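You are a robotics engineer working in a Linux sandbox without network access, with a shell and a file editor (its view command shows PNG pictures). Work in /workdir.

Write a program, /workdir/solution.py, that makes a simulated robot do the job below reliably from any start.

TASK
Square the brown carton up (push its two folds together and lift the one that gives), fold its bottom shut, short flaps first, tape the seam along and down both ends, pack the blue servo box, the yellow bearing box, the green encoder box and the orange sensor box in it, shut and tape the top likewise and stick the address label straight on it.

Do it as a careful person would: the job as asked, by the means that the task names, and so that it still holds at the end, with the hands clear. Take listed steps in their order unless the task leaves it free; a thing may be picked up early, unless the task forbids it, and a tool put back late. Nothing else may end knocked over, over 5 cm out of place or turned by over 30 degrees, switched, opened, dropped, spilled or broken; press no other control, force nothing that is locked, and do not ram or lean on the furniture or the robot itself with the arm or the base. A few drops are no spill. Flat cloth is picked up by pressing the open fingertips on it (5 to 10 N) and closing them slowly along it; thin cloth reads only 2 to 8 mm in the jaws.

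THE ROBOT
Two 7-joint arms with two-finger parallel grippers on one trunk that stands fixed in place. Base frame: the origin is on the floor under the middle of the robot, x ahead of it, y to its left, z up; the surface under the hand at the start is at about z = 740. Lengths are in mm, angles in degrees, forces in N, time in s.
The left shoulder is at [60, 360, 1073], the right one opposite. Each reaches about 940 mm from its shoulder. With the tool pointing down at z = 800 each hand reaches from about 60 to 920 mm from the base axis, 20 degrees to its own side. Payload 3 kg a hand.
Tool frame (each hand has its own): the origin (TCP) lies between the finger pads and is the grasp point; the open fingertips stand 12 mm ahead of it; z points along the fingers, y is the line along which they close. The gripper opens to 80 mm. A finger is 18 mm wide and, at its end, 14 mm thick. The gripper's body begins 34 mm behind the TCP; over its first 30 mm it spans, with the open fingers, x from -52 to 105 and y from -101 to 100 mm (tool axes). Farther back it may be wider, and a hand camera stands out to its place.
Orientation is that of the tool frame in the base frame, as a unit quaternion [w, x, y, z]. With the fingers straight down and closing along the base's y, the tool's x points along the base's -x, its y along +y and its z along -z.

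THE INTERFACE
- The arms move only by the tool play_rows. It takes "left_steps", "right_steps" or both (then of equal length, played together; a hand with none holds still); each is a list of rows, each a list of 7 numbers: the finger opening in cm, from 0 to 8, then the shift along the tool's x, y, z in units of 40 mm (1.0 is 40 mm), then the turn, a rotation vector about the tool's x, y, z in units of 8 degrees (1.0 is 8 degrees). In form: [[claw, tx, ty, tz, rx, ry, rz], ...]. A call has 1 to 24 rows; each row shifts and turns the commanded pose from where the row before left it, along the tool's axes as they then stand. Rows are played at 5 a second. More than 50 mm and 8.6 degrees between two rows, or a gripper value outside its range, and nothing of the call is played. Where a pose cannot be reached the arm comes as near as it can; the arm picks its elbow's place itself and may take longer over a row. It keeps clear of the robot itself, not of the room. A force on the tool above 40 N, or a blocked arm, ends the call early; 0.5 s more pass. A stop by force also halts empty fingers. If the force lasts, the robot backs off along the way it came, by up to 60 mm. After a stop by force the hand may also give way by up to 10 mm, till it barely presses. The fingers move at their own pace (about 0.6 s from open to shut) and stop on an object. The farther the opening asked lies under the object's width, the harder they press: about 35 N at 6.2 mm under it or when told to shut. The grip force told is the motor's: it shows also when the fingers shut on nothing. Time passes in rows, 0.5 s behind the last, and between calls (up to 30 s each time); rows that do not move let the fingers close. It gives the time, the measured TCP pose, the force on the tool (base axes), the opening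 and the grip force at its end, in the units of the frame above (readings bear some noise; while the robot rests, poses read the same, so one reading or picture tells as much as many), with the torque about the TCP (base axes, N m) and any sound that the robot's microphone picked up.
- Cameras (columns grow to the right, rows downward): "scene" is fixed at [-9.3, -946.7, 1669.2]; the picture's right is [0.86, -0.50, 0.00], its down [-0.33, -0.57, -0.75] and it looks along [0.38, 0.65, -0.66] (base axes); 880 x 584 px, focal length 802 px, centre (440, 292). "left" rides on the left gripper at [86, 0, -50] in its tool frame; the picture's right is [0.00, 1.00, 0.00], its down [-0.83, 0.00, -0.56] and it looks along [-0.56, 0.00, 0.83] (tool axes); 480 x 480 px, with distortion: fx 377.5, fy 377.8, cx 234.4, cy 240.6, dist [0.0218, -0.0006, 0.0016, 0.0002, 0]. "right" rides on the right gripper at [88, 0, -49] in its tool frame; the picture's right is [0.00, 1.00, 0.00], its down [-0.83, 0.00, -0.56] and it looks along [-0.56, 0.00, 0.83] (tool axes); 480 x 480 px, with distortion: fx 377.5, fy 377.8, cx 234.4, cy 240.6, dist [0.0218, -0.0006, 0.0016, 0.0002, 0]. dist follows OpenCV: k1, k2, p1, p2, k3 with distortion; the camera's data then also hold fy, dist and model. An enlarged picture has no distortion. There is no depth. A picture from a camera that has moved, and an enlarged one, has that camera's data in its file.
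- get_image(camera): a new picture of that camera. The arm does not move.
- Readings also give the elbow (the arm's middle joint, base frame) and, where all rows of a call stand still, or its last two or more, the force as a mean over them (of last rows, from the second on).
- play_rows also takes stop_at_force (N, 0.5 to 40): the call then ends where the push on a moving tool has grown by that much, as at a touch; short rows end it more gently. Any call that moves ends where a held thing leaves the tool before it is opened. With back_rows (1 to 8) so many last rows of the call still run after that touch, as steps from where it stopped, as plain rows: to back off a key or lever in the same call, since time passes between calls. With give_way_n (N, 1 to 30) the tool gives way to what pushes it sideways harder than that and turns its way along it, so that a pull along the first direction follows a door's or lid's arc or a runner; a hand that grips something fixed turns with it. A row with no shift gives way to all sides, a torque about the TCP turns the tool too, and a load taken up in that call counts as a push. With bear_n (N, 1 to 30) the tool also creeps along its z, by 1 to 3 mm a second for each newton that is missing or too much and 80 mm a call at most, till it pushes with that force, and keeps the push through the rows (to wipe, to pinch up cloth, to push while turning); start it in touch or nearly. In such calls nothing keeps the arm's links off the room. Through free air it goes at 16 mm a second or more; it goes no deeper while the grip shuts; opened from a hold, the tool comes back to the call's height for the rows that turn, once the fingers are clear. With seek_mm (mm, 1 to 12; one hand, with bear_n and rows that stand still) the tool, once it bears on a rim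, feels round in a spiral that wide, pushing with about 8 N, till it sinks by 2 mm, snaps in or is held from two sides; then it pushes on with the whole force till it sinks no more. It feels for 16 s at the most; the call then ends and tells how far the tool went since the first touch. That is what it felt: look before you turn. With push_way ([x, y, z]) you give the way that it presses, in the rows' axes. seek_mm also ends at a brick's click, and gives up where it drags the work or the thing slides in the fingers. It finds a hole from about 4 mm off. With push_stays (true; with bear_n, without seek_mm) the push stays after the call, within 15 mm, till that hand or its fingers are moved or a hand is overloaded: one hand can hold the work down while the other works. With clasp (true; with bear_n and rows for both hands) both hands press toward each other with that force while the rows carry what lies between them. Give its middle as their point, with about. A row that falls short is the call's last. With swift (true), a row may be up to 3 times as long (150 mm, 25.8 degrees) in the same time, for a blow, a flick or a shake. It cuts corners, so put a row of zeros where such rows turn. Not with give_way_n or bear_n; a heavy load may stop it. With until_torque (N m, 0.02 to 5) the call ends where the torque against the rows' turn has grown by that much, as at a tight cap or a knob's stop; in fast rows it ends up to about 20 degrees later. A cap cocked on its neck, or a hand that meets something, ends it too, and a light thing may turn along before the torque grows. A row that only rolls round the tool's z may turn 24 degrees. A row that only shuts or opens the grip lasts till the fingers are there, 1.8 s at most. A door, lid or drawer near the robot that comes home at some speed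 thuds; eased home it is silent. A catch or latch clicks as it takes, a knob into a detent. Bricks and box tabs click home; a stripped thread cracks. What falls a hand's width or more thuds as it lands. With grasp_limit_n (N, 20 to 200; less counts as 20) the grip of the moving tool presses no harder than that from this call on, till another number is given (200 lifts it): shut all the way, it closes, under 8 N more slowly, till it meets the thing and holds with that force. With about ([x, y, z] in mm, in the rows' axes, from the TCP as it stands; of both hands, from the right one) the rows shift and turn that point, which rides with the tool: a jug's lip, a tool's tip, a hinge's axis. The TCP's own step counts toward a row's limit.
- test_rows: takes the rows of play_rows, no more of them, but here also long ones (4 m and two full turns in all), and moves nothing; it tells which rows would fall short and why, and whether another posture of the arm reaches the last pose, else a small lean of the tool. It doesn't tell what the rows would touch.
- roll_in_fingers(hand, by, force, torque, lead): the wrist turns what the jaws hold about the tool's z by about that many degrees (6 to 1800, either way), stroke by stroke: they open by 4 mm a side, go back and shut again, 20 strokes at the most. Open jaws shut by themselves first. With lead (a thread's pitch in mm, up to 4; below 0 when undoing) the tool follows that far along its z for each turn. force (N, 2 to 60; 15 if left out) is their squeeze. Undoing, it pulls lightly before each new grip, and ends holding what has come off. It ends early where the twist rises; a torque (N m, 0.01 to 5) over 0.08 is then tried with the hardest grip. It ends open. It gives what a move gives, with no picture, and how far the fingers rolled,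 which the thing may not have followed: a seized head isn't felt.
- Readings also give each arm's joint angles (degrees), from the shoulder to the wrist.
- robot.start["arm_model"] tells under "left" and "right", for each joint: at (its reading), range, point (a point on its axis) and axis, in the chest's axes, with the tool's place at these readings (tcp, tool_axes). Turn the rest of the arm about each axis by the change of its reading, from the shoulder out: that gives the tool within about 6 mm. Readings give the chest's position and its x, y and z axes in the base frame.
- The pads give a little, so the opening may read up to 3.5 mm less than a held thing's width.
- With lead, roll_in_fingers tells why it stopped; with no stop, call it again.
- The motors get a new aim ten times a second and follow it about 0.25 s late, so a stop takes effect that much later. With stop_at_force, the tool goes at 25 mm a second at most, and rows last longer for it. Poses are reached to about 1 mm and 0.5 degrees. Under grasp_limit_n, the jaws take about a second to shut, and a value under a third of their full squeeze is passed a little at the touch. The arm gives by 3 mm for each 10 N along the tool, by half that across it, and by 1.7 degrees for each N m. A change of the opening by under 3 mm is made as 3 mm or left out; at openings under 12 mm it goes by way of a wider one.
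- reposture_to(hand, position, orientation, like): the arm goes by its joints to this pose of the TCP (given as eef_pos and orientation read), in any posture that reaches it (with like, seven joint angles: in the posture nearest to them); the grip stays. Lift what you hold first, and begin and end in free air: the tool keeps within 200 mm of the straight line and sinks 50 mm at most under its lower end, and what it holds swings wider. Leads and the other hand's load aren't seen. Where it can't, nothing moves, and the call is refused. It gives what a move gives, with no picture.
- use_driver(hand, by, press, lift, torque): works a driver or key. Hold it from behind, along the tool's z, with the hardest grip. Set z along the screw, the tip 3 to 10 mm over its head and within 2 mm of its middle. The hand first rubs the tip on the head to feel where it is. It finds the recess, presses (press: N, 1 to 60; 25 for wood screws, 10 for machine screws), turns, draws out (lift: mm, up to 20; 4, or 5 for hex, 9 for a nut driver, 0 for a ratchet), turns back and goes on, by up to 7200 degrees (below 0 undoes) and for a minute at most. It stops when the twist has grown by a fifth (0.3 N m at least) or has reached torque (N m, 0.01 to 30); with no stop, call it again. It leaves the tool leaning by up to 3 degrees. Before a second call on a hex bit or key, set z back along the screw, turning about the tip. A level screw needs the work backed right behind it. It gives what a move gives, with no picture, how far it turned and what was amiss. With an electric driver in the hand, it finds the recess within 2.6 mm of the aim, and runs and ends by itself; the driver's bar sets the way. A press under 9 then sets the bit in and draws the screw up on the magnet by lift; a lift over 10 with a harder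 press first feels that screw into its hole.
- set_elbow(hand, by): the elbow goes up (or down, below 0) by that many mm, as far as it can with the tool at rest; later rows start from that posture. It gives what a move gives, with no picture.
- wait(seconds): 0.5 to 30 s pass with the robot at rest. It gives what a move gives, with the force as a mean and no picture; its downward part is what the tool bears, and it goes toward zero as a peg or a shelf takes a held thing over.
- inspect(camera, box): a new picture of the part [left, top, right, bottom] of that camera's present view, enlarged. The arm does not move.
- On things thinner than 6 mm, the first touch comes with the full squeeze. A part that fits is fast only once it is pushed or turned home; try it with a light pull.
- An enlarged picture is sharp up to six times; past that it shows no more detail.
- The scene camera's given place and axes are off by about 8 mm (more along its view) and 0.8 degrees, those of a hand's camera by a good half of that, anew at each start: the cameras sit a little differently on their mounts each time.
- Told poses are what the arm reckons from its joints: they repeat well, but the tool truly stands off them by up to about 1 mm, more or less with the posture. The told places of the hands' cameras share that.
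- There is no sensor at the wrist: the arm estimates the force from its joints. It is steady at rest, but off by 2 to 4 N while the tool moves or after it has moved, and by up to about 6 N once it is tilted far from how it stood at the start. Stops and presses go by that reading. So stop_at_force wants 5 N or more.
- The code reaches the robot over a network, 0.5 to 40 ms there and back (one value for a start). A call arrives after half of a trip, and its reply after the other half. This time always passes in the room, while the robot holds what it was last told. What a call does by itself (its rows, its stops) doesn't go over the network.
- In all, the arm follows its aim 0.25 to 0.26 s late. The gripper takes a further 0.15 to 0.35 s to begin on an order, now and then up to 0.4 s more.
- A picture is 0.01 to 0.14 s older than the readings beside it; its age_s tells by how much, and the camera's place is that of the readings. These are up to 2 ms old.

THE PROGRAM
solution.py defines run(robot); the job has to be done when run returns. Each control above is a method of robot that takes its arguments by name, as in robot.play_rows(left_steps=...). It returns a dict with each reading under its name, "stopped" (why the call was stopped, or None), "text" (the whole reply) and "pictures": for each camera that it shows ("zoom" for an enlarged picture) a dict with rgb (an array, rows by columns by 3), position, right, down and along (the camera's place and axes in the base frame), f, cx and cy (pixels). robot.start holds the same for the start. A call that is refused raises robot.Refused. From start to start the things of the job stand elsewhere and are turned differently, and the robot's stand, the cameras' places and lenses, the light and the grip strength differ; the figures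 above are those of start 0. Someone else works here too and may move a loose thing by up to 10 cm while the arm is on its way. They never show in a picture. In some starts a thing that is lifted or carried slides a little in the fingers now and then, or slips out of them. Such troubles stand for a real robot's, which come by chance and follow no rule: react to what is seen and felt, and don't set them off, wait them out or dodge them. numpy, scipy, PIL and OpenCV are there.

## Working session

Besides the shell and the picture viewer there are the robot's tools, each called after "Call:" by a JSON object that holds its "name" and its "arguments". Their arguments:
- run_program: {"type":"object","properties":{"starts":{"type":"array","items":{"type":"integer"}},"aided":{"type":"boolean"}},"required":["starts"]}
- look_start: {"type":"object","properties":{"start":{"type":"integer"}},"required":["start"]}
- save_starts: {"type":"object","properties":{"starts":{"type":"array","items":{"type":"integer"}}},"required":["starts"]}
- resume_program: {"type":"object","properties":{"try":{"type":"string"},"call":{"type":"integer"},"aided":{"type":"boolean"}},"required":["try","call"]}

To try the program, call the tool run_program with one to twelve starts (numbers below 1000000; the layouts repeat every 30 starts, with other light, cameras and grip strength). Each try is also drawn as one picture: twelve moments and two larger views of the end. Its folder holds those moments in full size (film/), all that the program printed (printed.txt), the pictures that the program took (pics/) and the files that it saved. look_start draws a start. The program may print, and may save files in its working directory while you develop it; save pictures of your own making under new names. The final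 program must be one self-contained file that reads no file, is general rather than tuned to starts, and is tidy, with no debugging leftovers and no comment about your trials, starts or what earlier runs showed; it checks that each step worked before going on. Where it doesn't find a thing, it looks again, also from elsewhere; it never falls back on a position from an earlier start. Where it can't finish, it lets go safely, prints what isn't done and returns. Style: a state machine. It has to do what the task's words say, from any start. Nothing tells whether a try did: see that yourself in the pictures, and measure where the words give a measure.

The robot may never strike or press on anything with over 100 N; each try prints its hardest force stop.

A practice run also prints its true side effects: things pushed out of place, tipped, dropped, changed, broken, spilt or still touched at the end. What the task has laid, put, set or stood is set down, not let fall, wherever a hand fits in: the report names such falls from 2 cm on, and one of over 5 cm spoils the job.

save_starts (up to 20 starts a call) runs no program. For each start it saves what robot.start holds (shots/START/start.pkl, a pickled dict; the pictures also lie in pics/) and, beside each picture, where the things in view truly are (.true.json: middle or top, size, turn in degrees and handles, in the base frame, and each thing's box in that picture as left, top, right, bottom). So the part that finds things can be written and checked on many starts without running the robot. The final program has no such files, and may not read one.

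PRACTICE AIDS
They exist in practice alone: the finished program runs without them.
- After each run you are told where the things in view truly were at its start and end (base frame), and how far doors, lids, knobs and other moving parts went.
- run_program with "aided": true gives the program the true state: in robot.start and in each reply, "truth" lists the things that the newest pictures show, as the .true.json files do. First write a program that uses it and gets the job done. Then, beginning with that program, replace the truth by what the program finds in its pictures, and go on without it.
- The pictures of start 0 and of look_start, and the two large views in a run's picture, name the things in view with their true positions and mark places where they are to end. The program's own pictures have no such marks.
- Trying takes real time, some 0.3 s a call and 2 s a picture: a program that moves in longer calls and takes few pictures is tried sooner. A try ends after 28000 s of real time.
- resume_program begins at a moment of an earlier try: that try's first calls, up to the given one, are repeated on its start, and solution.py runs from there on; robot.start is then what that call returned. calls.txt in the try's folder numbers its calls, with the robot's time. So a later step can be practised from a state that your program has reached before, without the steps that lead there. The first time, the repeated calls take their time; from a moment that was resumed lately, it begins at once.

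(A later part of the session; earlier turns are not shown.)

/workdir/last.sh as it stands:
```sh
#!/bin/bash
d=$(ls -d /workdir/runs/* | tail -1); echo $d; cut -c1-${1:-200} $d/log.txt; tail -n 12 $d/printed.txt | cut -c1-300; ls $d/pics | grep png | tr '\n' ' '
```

View /workdir/m.png

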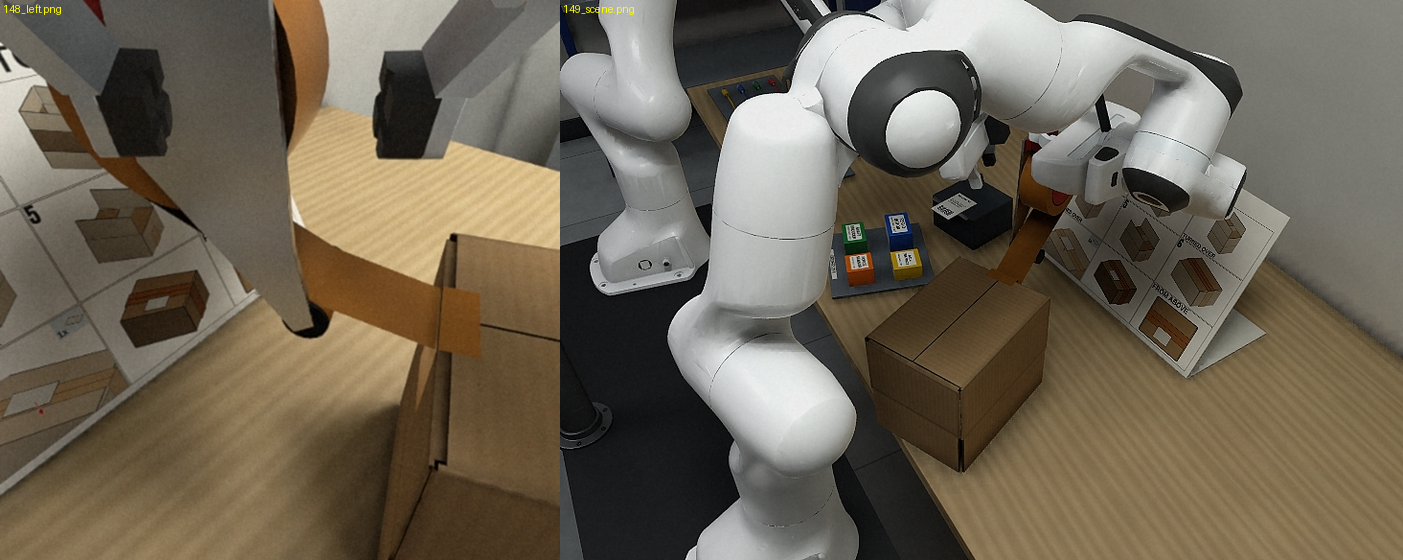

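```bash
cd /workdir; ls; cat dev.py; cat st.py; cat exp.py
```

```text
base0.py
cam.py
dev.py
exp.py
f.png
k1.py
kin.py
last.sh
lm.sh
ls.sh
m.png
m0.png
m1.png
m2.png
m3.png
mk.sh
mont.py
pics
runs
shots
solution.py
st.py
start0
tab.py
tab.txt
tab2.py
import numpy as np, math
from scipy.spatial.transform import Rotation as Rot
np.set_printoptions(precision=1,suppress=True,linewidth=200)
def V(*a): return np.array(a,float)
X,Y,Z=np.eye(3)
def unit(v): 
    v=np.asarray(v,float); return v/np.linalg.norm(v)
def frame(z,x=None,y=None):
    z=unit(z)
    if x is not None:
        x=np.asarray(x,float); x=unit(x-z*(x@z)); y=np.cross(z,x)
    else:
        y=np.asarray(y,float); y=unit(y-z*(y@z)); x=np.cross(y,z)
    return np.column_stack([x,y,z])
def rot(axis,deg): return Rot.from_rotvec(unit(axis)*math.radians(deg)).as_matrix()
def down(yaw=0): return rot([0,0,1],yaw)@frame([0,0,-1],x=[-1,0,0])
def angle(R0,R1): return np.degrees(np.linalg.norm(Rot.from_matrix(R0.T@R1).as_rotvec()))
def sind(a): return math.sin(math.radians(a))
def cosd(a): return math.cos(math.radians(a))
HANDS=('left','right')
import builtins
def print(*a):
    with open('log.txt','a') as f: builtins.print(*a,file=f)
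class Bot:
    def __init__(s,robot):
        s.r=robot; s.last=robot.start
        s.grip={h:(0 if s.last[h+'_gripper_force']>10 else s.last[h+'_opening']) for h in HANDS}
        s.cmd={h:s.pose(h) for h in HANDS}
    def sync(s,h):
        p,R=s.pose(h); s.cmd[h]=(p,R)
    def pose(s,h):
        q=s.last[h+'_orientation']
        return np.array(s.last[h+'_eef_pos'],float),Rot.from_quat([q[1],q[2],q[3],q[0]]).as_matrix()
    def force(s,h): return np.array(s.last[h+'_wrist_force'])
    def play(s,paths,step=45,turn=8,quiet=False,hold=0,**kw):
        """paths: {hand:[(p,R[,grip]),...]} of equal length"""
        cur={h:s.cmd[h] for h in paths}; bad=False
        rows={h:[] for h in paths}
        for k in range(len(next(iter(paths.values())))):
            n=1
            for h in paths:
                p,R=paths[h][k][:2]
                if R is None: R=cur[h][1]
                n=max(n,math.ceil(np.linalg.norm(p-cur[h][0])/step-1e-6),math.ceil(angle(cur[h][1],R)/turn-1e-6))
            for h in paths:
                w=paths[h][k]; p,R=np.array(w[0],float),w[1]
                p0,R0=cur[h]
                if R is None: R=R0
                if len(w)>2 and w[2] is not None: s.grip[h]=w[2]
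                rv=Rot.from_matrix(R0.T@R).as_rotvec(); Rc=R0
                for i in range(n):
                    d=Rc.T@(p-p0)/n
                    rows[h].append([float(v) for v in (min(8,max(0,s.grip[h]/10)),*(d/40),*(np.degrees(rv)/n/8))])
                    Rc=Rc@Rot.from_rotvec(rv/n).as_matrix()
                cur[h]=(p,R)
        for h in paths: rows[h]+=[[rows[h][-1][0],0,0,0,0,0,0]]*hold
        N=len(rows[h])
        for i in range(0,N,24):
            s.last=s.r.play_rows(**{h+'_steps':rows[h][i:i+24] for h in paths},**kw)
            for k in s.last:
                if 'reach' in k or 'short' in k: print('  !!',k,s.last[k]); bad=True
            if s.last['stopped']: print('  stopped:',s.last['stopped'][:150]); bad=True; break
        for h in paths:
            s.cmd[h]=cur[h]
            if bad or 'bear_n' in kw or 'give_way_n' in kw: s.sync(h)
        if not quiet:
            for h in paths:
                p1,R1=s.pose(h)
                print('%.1f'%s.last['clock'],h[0],cur[h][0],'err',p1-cur[h][0],'%.1f'%angle(R1,cur[h][1]),'F',s.force(h),'op',s.last[h+'_opening'],'q',np.round(s.last[h+'_joint angles']).astype(int))
        return s.last
    def go(s,h,p,R=None,grip=None,**kw):
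        return s.play({h:[(np.array(p,float),R,grip)]},**kw)
    def rel(s,h,d,R=None,grip=None,**kw):
        return s.go(h,s.cmd[h][0]+np.array(d,float),R,grip,**kw)
    def jaw(s,h,g,**kw):
        s.grip[h]=g
        s.last=s.r.play_rows(**{h+'_steps':[[g/10,0,0,0,0,0,0]]},**kw)
        print('jaw',h,g,'->',s.last[h+'_opening'],s.last[h+'_gripper_force'],s.last['stopped'])
    def wait(s,t): s.last=s.r.wait(seconds=t)
    def pic(s,cam='scene'):
        r=s.r.get_image(camera=cam); s.last=dict(s.last,truth=r.get('truth')); return r['pictures'][cam]
    def look(s,h,cam,at,up=(0,0,-1)):
        al=unit(V(*at)-V(*cam))
        C=frame(al,y=-np.asarray(up,float))
        T=np.column_stack([[0,1,0],[-.826,0,-.5635],[-.5635,0,.826]])
        u,_,vt=np.linalg.svd(C@T.T);R=u@vt
        s.go(h,V(*cam)-R@V(87,0,-50),R)
        return s.pic(h)
    def truth(s): return {t['name'].replace('brown carton ',''):t for t in s.last['truth']}
    def state(s,tag=''):
        t=s.truth()
        out=[]
        for n in sorted(t):
            if 'now' in t[n] and abs(t[n]['now'])>.5: out.append(''.join(w[0] for w in n.split())+'=%g'%t[n]['now'])
        i=t.get('inside')
        print('  STATE',tag,' '.join(out),'| inside',i and (i['top'],i['yaw']), [t['brown carton'].get(k) for k in ('centre','yaw','tilt')] if 'brown carton' in t else '')
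def drag(b):
    b.go('left',[450,100,1000],quiet=True); b.go('right',[450,-300,1000],quiet=True)
    t=b.truth(); yaw=t['inside']['yaw']
    u=V(cosd(yaw),sind(yaw),0); w=np.cross(Z,u)
    B=V(*t['right wall']['pivot']); mid=B-30*u; mid[2]=752
    b.go('right',mid+Z*30,down(yaw+90),grip=80,quiet=True)
    b.go('right',mid+Z*9.5,down(yaw+90),step=10,quiet=True)
    b.go('right',V(430,-205,b.cmd['right'][0][2]),down(0),step=10,turn=3,quiet=True)
    b.rel('right',[0,0,100],quiet=True)
    b.pic(); b.state()
def square(b):
    t=b.truth(); B=V(*t['right wall']['pivot']); C=V(*t['back wall']['pivot']); u=C-B; u[2]=0; u=unit(u); w=np.cross(Z,u)
    A=B-220*u; A[2]=740
    def left(s,lam):
        R=frame(-Z*cosd(lam)+u*sind(lam),x=-u)
        return A+u*s+Z*(2+18*sind(lam))-R@V(-9,0,12),R
    def right(s,z,lam):
        R=frame(-Z*cosd(lam)+u*sind(lam),x=u)
        return A+u*s+Z*z-R@V(-9,0,2),R
    def up(pr): return pr[0]+Z*80,pr[1],60
    def st(tag):
        t=b.truth(); print(tag,'FL',b.force('left'),'FR',b.force('right'),[(t[n]['now'],t[n]['pivot'][1:]) for n in('right wall','back wall','left wall') if n in t])
    b.play({'left':[up(left(-6,0))],'right':[up(right(390,12,8))]},quiet=True)
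    b.play({'left':[left(-6,0),left(0,0)],'right':[right(390,12,8)]*2},step=20,quiet=True)
    for ths in ((2,4,6,8,12,20),(30,40,50,60),(70,80,90),(97,)):
        L=[];Rr=[]
        for th in ths:
            sl=np.interp(th,[25,75],[0,85]); ll=np.interp(th,[50,75],[0,14]); lr=np.interp(th,[30,90],[8,48])
            dl=max([0]+[x*cosd(ll)-h*sind(ll)-(h*cosd(ll)+x*sind(ll))/math.tan(math.radians(th)) for x,h in((43,69),(43,107))])
            pre=np.interp(th,[8,20,40],[19,10,5])
            L.append(left(pre*.6+sl,ll)); Rr.append(right(220-pre*.4+sl+dl+160*cosd(th),6.4+160*sind(th),lr))
        if ths[0]==2: b.play({'left':L[:1],'right':Rr[:1]},step=10,turn=4,hold=1,quiet=True); st(2)
        b.play({'left':L,'right':Rr},step=10,turn=4,hold=1,quiet=True); st(th)
        if np.linalg.norm(b.force('right'))>22: return
    p0,R=b.cmd['right']; arc=lambda th: p0+160*(u*(cosd(th)-cosd(101))+Z*(sind(th)-sind(101)))
    b.play({'left':[(b.cmd['left'][0]-u*30+Z*10,None),(b.cmd['left'][0]-u*90+Z*170,None),(V(450,130,1000),None)]},quiet=True)
    b.play({'right':[(arc(th),R) for th in (110,120,128,134,137)]},step=12,hold=2); st('over'); b.wait(8)
    b.play({'right':[(arc(th),R) for th in (128,120,110,100,93)]},step=12,hold=1,quiet=True); st('back')
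    b.rel('right',u*15+Z*40,quiet=True); st('released')
    b.pic()
def clasp_pose(h,c,u,half,tilt,roll):
    """u: unit vector from left wall to right wall; c: point midway between the contacts"""
    n=u if h=='left' else -u
    R=rot(-u,roll)@frame(n*cosd(tilt)-Z*sind(tilt),x=Z)
    return c-n*half-R@V(9,0,12),R

def lying(b):
    t=b.truth(); B=V(*t['right wall']['pivot']); C=V(*t['back wall']['pivot']); w=-V(*t['right wall']['axis']); w=unit(w*V(1,1,0)); u=np.cross(w,Z)
    return (B+C)/2-110*u,u,w
def turn(b,c,u,off,roll0,c2,u2,by=90,tilt=18,grip=60,half=109.5):
    """c: carton centre; off: contact offset from the centre"""
    def both(c,u,half,roll,lift=0): return {h:[clasp_pose(h,c+Z*lift,u,half,tilt,roll)+(grip,)] for h in HANDS}
    b.play(both(c+off,u,150,roll0,110),quiet=True)
    b.play(both(c+off,u,130,roll0),quiet=True)
    b.play(both(c+off,u,half,roll0),step=6,hold=2); b.state('closed')
    path={h:[] for h in HANDS}
    for f in np.linspace(0,1,13):
        uu=unit(u+(u2-u)*f); cc=c+(c2-c)*f
        o=rot(-uu,by*f)@off
        cc[2]=max(cc[2]+12,910) if 0<f<1 else cc[2]+30
        for h in HANDS: path[h].append(clasp_pose(h,cc+o,uu,half,tilt,roll0+by*f))
    for i in range(13):
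        b.play({h:path[h][i:i+1] for h in HANDS},step=10,turn=3); b.state('turning')
        if i and b.truth()['brown carton']['centre'][2]<750: return
    b.play(both(c2+o,u2,half,roll0+by),step=8,hold=2); b.state('down')
    b.play(both(c2+o,u2,130,roll0+by),step=6,hold=1); b.state('let go')
    b.play(both(c2+o,u2,160,roll0+by,80),quiet=True)
def short_flaps(b,c,u,hz,ends):
    """c: carton centre xy, hz: short flaps' hinge height"""
    yaw=math.degrees(math.atan2(u[1],u[0]))+90; R=down(yaw)
    def both(r,z): return {h:[(V(c[0],c[1],hz+z+12)+s*u*(110-r+54),R,80)] for h,s in (('left',-1),('right',1))}
    def run(pts,**kw):
        b.play({h:[both(*p)[h][0] for p in pts] for h in HANDS},**kw)
    run([(-30,120)],quiet=True); run([(-15,50)],quiet=True)
    run([(10,48),(28,30),(34,4)],step=10,hold=1); b.state('flat')
    for e,t in ends:
        run([(34,4),e],step=10,hold=1); b.state('pushed')
        if t: b.wait(t)
        run([(25,10),(10,30),(-10,50)],step=10,hold=3,quiet=True); b.state('released')
        run([(10,48),(28,30)],step=10,quiet=True)
    run([(10,50),(-20,100)],quiet=True)
ROLLER=V(231,-33,0)
def gun_tool(pitch,gx=40):
    """tool pose in the gun frame"""
    return V(gx,0,0),frame(V(sind(pitch),0,-cosd(pitch)),y=V(0,1,0))
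def gun_pose(roller,s,lean,grip):
    """tool pose for the roller's axis at roller, travel s, handle leaning ahead by lean"""
    gx=-Z*cosd(lean)-s*sind(lean); gy=-s*cosd(lean)+Z*sind(lean); G=np.column_stack([gx,gy,np.cross(gx,gy)])
    return roller+G@(grip[0]-ROLLER),G@grip[1]


def heading(v): return math.degrees(math.atan2(v[1],v[0]))
def dirv(a): return V(cosd(a),sind(a),0)
def steer(b,c,a,c2,a2,top):
    """pinch the long flap that lies in direction a from the centre, slide the carton"""
    def at(c,a,dz=0,g=None): return V(c[0],c[1],top-14+dz)+82*dirv(a),down(a+90),g
    b.go('right',*at(c,a,60,50),quiet=True); b.go('right',*at(c,a,0,50),step=20); b.jaw('right',0,grasp_limit_n=25)
    b.play({'right':[at(c+(c2-c)*f,a+(a2-a)*f) for f in np.linspace(0,1,8)]},step=12,turn=4,hold=1); b.state('steered')
    b.jaw('right',50,grasp_limit_n=200); b.rel('right',Z*70,quiet=True); b.state('free')
def long_flaps(b,c,a,hz,last=92,hold=5):
    w=dirv(a)
    def at(h,rho,th,off=2):
        n=w if h=='left' else -w
        R=frame(n*cosd(35)-Z*sind(35),x=Z)
        r=rho*sind(th)-off*cosd(th); z=rho*cosd(th)+off*sind(th)
        return V(c[0],c[1],hz+z)-n*(82-r)-R@V(9 if th<55 else -9,0,12),R,70
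    def run(pts,**kw): b.play({h:[at(h,*p) for p in pts] for h in HANDS},**kw)
    run([(130,0,70)],quiet=True); run([(60,0,20)],quiet=True)
    for ths in ((0,15,30),(45,60),(75,90),(last,)):
        run([(np.interp(t,[0,90],[60,45]),t) for t in ths],step=10,hold=1); b.state(ths[-1])
    b.wait(hold)
    run([(50,70),(55,45),(60,20,10)],step=15,quiet=True); b.state('off')
    run([(130,0,90)],quiet=True)
def take_gun(b,gx=40):
    g=b.truth()['red tape gun']; H=V(*g['handles'][0]); yaw=g['yaw']; p=H+gx*dirv(yaw)
    b.go('right',p+Z*200,down(yaw),60,quiet=True); b.go('right',p+Z*40,quiet=True); b.go('right',p,step=15); b.jaw('right',0,grasp_limit_n=200)
    b.rel('right',Z*300,step=30,quiet=True)
def hold_flaps(b,c,s,top,along=85,press=4,g=50):
    R=frame(-Z,x=s); p=V(c[0],c[1],top+12)+s*along
    b.go('left',p+Z*100,R,g,quiet=True); b.go('left',p+Z*50,quiet=True); b.go('left',p-Z*press,step=10,hold=2); b.state('held')
def run(robot):
    b=Bot(robot)
    c=V(470.5,-191,924); s=dirv(-155); g=gun_tool(0)
    b.cmd['left']=(b.cmd['left'][0]-Z*4,b.cmd['left'][1]); b.grip['left']=50
    def go(a,z,lean=0,**kw): b.go('right',*gun_pose(c+s*a+Z*z,s,lean,g),step=6,hold=2,**kw)
    for d in (124,121,118): go(-d,-50)
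    go(-119,-30); go(-119,-5)
    go(-118,4); go(-112,9); go(-100,10); go(-80,10); go(-60,10)
    b.state()
    b.rel('left',Z*30+s*30,quiet=True); b.state('left off')
    b.rel('left',Z*80+Y*100,quiet=True)
    b.look('left',c+V(-50,170,150),c-s*80)
    b.pic()
    print([k for k in b.truth()])
```

```bash
cd /workdir; ls runs/028_start0 runs/028_start0/pics; cat runs/028_start0/calls.txt | tail -20; cat runs/028_start0/printed.txt | tail -30; ./last.sh
```

```text
runs/028_start0:
calls.txt
film
film.png
log.txt
pics
printed.txt
solution.py

runs/028_start0/pics:
132_left.json
132_left.png
148_left.json
148_left.png
149_scene.json
149_scene.png
96 178.9 s play_rows
97 180.0 s play_rows
98 181.2 s play_rows
99 182.3 s play_rows
100 182.3 s get_image
101 183.5 s play_rows
102 184.6 s play_rows
103 185.7 s play_rows
104 187.5 s play_rows
105 189.4 s play_rows
106 190.7 s play_rows
107 192.1 s play_rows
108 193.6 s play_rows
109 195.3 s play_rows
110 197.1 s play_rows
111 198.6 s play_rows
112 200.4 s play_rows
113 203.7 s play_rows
114 203.8 s get_image
115 203.8 s get_image
/workdir/runs/028_start0
183.5 r [ 612.8 -124.6 1065. ] err [0.6 0.  0.2] 0.4 F [-0.8 -1.5 -2.6] op 21.8 q [ 14  32 -15  98  80 113  47]
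184.6 r [ 610.1 -125.9 1065. ] err [ 0.4 -0.1  0.7] 1.1 F [-0.6 -1.3 -3.2] op 21.8 q [ 14  31 -16  99  80 113  46]
185.7 r [ 607.4 -127.2 1065. ] err [1.1 0.4 0.3] 1.6 F [ 1.4 -0.9 -4.4] op 21.8 q [ 14  31 -16 100  80 113  45]
187.5 r [ 608.3 -126.8 1085. ] err [1.1 0.2 0.1] 1.2 F [-0.6 -2.  -2.3] op 21.8 q [ 14  29 -15  99  80 113  48]
189.4 r [ 608.3 -126.8 1110. ] err [ 0.7  0.3 -0.2] 1.2 F [ 0.5 -1.1 -2.4] op 21.8 q [ 14  27 -15  99  80 114  50]
190.7 r [ 607.4 -127.2 1119. ] err [ 1.1 -0.   1. ] 1.2 F [ 1.2 -1.8 -2.2] op 21.8 q [ 14  26 -15  99  81 114  51]
192.1 r [ 601.9 -129.7 1124. ] err [0.8 0.2 1.6] 1.0 F [-0.3 -0.9  1.5] op 21.8 q [ 14  25 -15 100  80 114  51]
193.6 r [ 591.  -134.8 1125. ] err [1.3 0.4 2.3] 2.0 F [ 3.8 -0.6  2.9] op 22.6 q [ 14  23 -15 103  80 114  50]
195.3 r [ 572.9 -143.2 1125. ] err [1.5 0.3 3.7] 2.4 F [2.8 0.  6.8] op 24.4 q [ 14  20 -16 107  78 114  48]
197.1 r [ 554.8 -151.7 1125. ] err [1.6 0.4 3.8] 2.8 F [4.6 1.3 3.6] op 26.4 q [ 14  17 -16 111  77 114  46]
  STATE  bbf=89.9 btf=1.3 bw=90.1 fbf=90.1 lbf=89.8 rbf=89.8 rw=89.9 | inside ([470.0, -191.0, 916.0], -155.0) [[436.0, -117.0, 871.0], -155.0, 90]
  STATE left off bbf=89.9 btf=1.3 bw=90.1 fbf=90 lbf=89.7 lw=89.9 rbf=89.7 rw=89.9 | inside ([363.0, -242.0, 916.0], -155.0) [[329.0, -168.0, 871.0], -155.0, 90]
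203.7 l [ 485.8  -93.5 1050.6] err [-0.3 -0.3  0.3] 0.4 F [ 1.5 -0.6  1.4] op 50.0 q [-26  29  80 116 -40  47  25]
['brown carton', 'blue servo box', 'inside', 'yellow bearing box', 'green encoder box', 'orange sensor box', 'address label', 'red tape gun', 'left bottom flap', 'left wall', 'front bottom flap', 'bac
132_left.png 148_left.png 149_scene.png 
```

View /workdir/m.png

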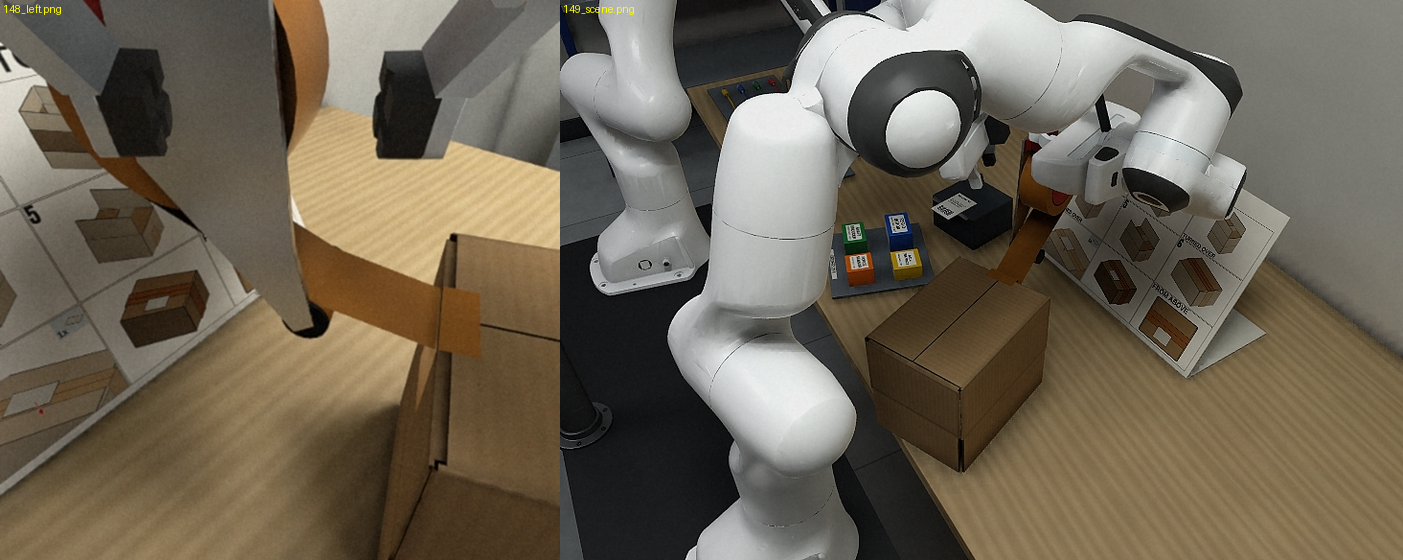

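```bash
cd /workdir; for d in runs/*; do echo $d $(ls $d/pics 2>/dev/null | tr '\n' ' '); done | cut -c1-220; cat cam.py; cat lm.sh mont.py
```

```text
runs/003_start0 000_left.json 000_left.png 000_right.json 000_right.png 000_scene.json 000_scene.png 004_right.json 004_right.png 005_zoom.json 005_zoom.png 006_zoom.json 006_zoom.png 007_zoom.json 007_zoom.png 008_zoom.
runs/004_start0 000_left.json 000_left.png 000_right.json 000_right.png 000_scene.json 000_scene.png 005_left.json 005_left.png 007_left.json 007_left.png 010_left.json 010_left.png
runs/005_start0 000_left.json 000_left.png 000_right.json 000_right.png 000_scene.json 000_scene.png 014_scene.json 014_scene.png
runs/006_start0 000_left.json 000_left.png 000_right.json 000_right.png 000_scene.json 000_scene.png 007_scene.json 007_scene.png 013_scene.json 013_scene.png 021_scene.json 021_scene.png 027_scene.json 027_scene.png
runs/007_start0 000_left.json 000_left.png 000_right.json 000_right.png 000_scene.json 000_scene.png 002_right.json 002_right.png 004_right.json 004_right.png 005_zoom.json 005_zoom.png 009_right.json 009_right.png 010_z
runs/008_start0 000_left.json 000_left.png 000_right.json 000_right.png 000_scene.json 000_scene.png 006_scene.json 006_scene.png 011_left.json 011_left.png 012_scene.json 012_scene.png 022_left.json 022_left.png 023_sce
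runs/009_start0 000_left.json 000_left.png 000_right.json 000_right.png 000_scene.json 000_scene.png 008_scene.json 008_scene.png 029_scene.json 029_scene.png
runs/010_start0 000_left.json 000_left.png 000_right.json 000_right.png 000_scene.json 000_scene.png 008_scene.json 008_scene.png
runs/011_start0 000_left.json 000_left.png 000_right.json 000_right.png 000_scene.json 000_scene.png 008_scene.json 008_scene.png
runs/012_start0 000_left.json 000_left.png 000_right.json 000_right.png 000_scene.json 000_scene.png 008_scene.json 008_scene.png 030_scene.json 030_scene.png 052_scene.json 052_scene.png
runs/013_start0 000_left.json 000_left.png 000_right.json 000_right.png 000_scene.json 000_scene.png 008_scene.json 008_scene.png 019_scene.json 019_scene.png
runs/014_start0
runs/015_start0
runs/016_start0
runs/017_start0
runs/018_start0 000_left.json 000_left.png 000_right.json 000_right.png 000_scene.json 000_scene.png 008_scene.json 008_scene.png 023_scene.json 023_scene.png 035_scene.json 035_scene.png
runs/019_start0 000_left.json 000_left.png 000_right.json 000_right.png 000_scene.json 000_scene.png 008_scene.json 008_scene.png 025_scene.json 025_scene.png 043_scene.json 043_scene.png
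runs/020_start0 041_right.json 041_right.png 042_left.json 042_left.png
runs/021_start0 030_scene.json 030_scene.png 042_scene.json 042_scene.png
runs/022_start0 030_scene.json 030_scene.png 040_scene.json 040_scene.png
runs/023_start0 030_scene.json 030_scene.png 054_scene.json 054_scene.png
runs/024_start0 057_scene.json 057_scene.png 081_scene.json 081_scene.png
runs/025_start0 082_scene.json 082_scene.png 084_scene.json 084_scene.png 108_scene.json 108_scene.png
runs/026_start0 083_scene.json 083_scene.png 085_scene.json 085_scene.png 105_scene.json 105_scene.png
runs/027_start0 106_scene.json 106_scene.png 109_right.json 109_right.png 124_left.json 124_left.png 125_scene.json 125_scene.png 130_left.json 130_left.png
runs/028_start0 132_left.json 132_left.png 148_left.json 148_left.png 149_scene.json 149_scene.png
import numpy as np, json, cv2
from PIL import Image
class Cam:
    def __init__(s,f):
        f=f.replace('.png','')
        d=json.load(open(f+'.json')); s.d=d
        s.rgb=np.array(Image.open(f+'.png').convert('RGB'))
        s.p=np.array(d['position']); s.R=np.column_stack([d['right'],d['down'],d['along']])
        s.K=np.array([[d['f'],0,d['cx']],[0,d.get('fy',d['f']),d['cy']],[0,0,1.]]); s.dist=np.array(d.get('dist',[0,0,0,0,0.]),float)
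    def proj(s,P):
        P=np.asarray(P,float); q=(P.reshape(-1,3)-s.p)@s.R
        x,y=q[:,0]/q[:,2],q[:,1]/q[:,2]; k1,k2,p1,p2,k3=s.dist; r=x*x+y*y; g=1+r*(k1+r*(k2+r*k3))
        u=x*g+2*p1*x*y+p2*(r+2*x*x); v=y*g+p1*(r+2*y*y)+2*p2*x*y
        return np.stack([u*s.K[0,0]+s.K[0,2],v*s.K[1,1]+s.K[1,2]],-1).reshape(P.shape[:-1]+(2,))
    def ray(s,uv):
        n=cv2.undistortPoints(np.array(uv,float).reshape(-1,1,2),s.K,s.dist).reshape(-1,2)
        return np.c_[n,np.ones(len(n))]@s.R.T
    def onz(s,uv,z):
        r=s.ray(uv); return s.p+r*((z-s.p[2])/r[:,2:3])
    def ortho(s,o,ex,ey,xr,yr,res=0.5,grid=10):
        xs=np.arange(xr[0],xr[1],res); ys=np.arange(yr[1],yr[0],-res)
        P=np.array(o,float)+xs[None,:,None]*np.array(ex,float)+ys[:,None,None]*np.array(ey,float)
        uv=s.proj(P).astype(np.float32)
        im=cv2.remap(s.rgb,uv[...,0],uv[...,1],cv2.INTER_CUBIC)
        if grid:
            ov=im.copy()
            for g in range(int(np.ceil(xr[0]/grid))*grid,int(xr[1]),grid):
                c=int(round((g-xr[0])/res)); cv2.line(ov,(c,0),(c,im.shape[0]),(0,255,255) if g%50==0 else (255,255,255),1)
            for g in range(int(np.ceil(yr[0]/grid))*grid,int(yr[1]),grid):
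                c=int(round((yr[1]-g)/res)); cv2.line(ov,(0,c),(im.shape[1],c),(0,255,255) if g%50==0 else (255,255,255),1)
            im=cv2.addWeighted(ov,.3,im,.7,0)
            for g in range(int(np.ceil(xr[0]/50))*50,int(xr[1]),50): cv2.putText(im,str(g),(int((g-xr[0])/res),12),0,.45,(255,255,0),1)
            for g in range(int(np.ceil(yr[0]/50))*50,int(yr[1]),50): cv2.putText(im,str(g),(0,int((yr[1]-g)/res)),0,.45,(255,255,0),1)
        return im
#!/bin/bash
# montage of the last N pictures of the last run (hand cameras turned upright)
d=$(ls -d /workdir/runs/* | tail -1); n=${1:-4}; shift
python3 - $d $n "$@" <<'P'
import sys,glob,json
from PIL import Image, ImageDraw
d,n=sys.argv[1],int(sys.argv[2]); H=int(sys.argv[3]) if len(sys.argv)>3 else 420
fs=[f for f in sorted(glob.glob(d+'/pics/*.png')) if not f.split('/')[-1].startswith('000')][-n:]
ims=[]
for f in fs:
    i=Image.open(f).convert('RGB'); j=json.load(open(f[:-4]+'.json'))
    if j['down'][2]>0.2: i=i.rotate(180)
    elif abs(j['right'][2])>0.7: i=i.rotate(90 if j['right'][2]>0 else -90,expand=True)
    i=i.resize((int(i.width*H/i.height),H),Image.LANCZOS); ImageDraw.Draw(i).text((3,3),f.split('/')[-1],fill=(255,255,0)); ims.append(i)
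rows=[[]]
for i in ims:
    if sum(k.width for k in rows[-1])+i.width>1500: rows.append([])
    rows[-1].append(i)
M=Image.new('RGB',(max(sum(k.width for k in r) for r in rows),H*len(rows)))
for y,r in enumerate(rows):
    x=0
    for i in r: M.paste(i,(x,y*H)); x+=i.width
M.save('/workdir/m.png')
P
import sys
from PIL import Image, ImageDraw
import argparse
ap=argparse.ArgumentParser();ap.add_argument('f',nargs='+');ap.add_argument('-c',type=int,default=3);ap.add_argument('-w',type=int,default=480);ap.add_argument('-r',type=int,default=0);ap.add_argument('-o',default='/workdir/m.png')
a=ap.parse_args()
ims=[Image.open(f).convert('RGB') for f in a.f]
if a.r: ims=[i.rotate(a.r,expand=True) for i in ims]
ims=[i.resize((a.w,int(i.height*a.w/i.width)),Image.LANCZOS) for i in ims]
h=max(i.height for i in ims);rows=(len(ims)+a.c-1)//a.c
M=Image.new('RGB',(a.w*min(a.c,len(ims)),h*rows))
for k,i in enumerate(ims):
    ImageDraw.Draw(i).text((3,3),'/'.join(a.f[k].split('/')[-3:]).replace('/pics','').replace('.png',''),fill=(255,255,0))
    M.paste(i,((k%a.c)*a.w,(k//a.c)*h))
M.save(a.o)
```

```bash
cd /workdir; ls runs/003_start0/pics/*.png runs/004_start0/pics/*.png runs/007_start0/pics/*.png | tr '\n' ' '; python3 mont.py runs/004_start0/pics/005_left.png runs/004_start0/pics/007_left.png runs/004_start0/pics/010_left.png runs/007_start0/pics/00[249]_right.png runs/007_start0/pics/005_zoom.png runs/007_start0/pics/010_zoom.png -c 4 -w 380
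```

```text
runs/003_start0/pics/000_left.png runs/003_start0/pics/000_right.png runs/003_start0/pics/000_scene.png runs/003_start0/pics/004_right.png runs/003_start0/pics/005_zoom.png runs/003_start0/pics/006_zoom.png runs/003_start0/pics/007_zoom.png runs/003_start0/pics/008_zoom.png runs/003_start0/pics/011_right.png runs/003_start0/pics/013_right.png runs/003_start0/pics/015_right.png runs/003_start0/pics/018_right.png runs/003_start0/pics/020_left.png runs/003_start0/pics/022_left.png runs/003_start0/pics/023_scene.png runs/003_start0/pics/024_zoom.png runs/003_start0/pics/025_zoom.png runs/003_start0/pics/026_zoom.png runs/004_start0/pics/000_left.png runs/004_start0/pics/000_right.png runs/004_start0/pics/000_scene.png runs/004_start0/pics/005_left.png runs/004_start0/pics/007_left.png runs/004_start0/pics/010_left.png runs/007_start0/pics/000_left.png runs/007_start0/pics/000_right.png runs/007_start0/pics/000_scene.png runs/007_start0/pics/002_right.png runs/007_start0/pics/004_right.png runs/007_start0/pics/005_zoom.png runs/007_start0/pics/009_right.png runs/007_start0/pics/010_zoom.png runs/007_start0/pics/013_right.png 
```

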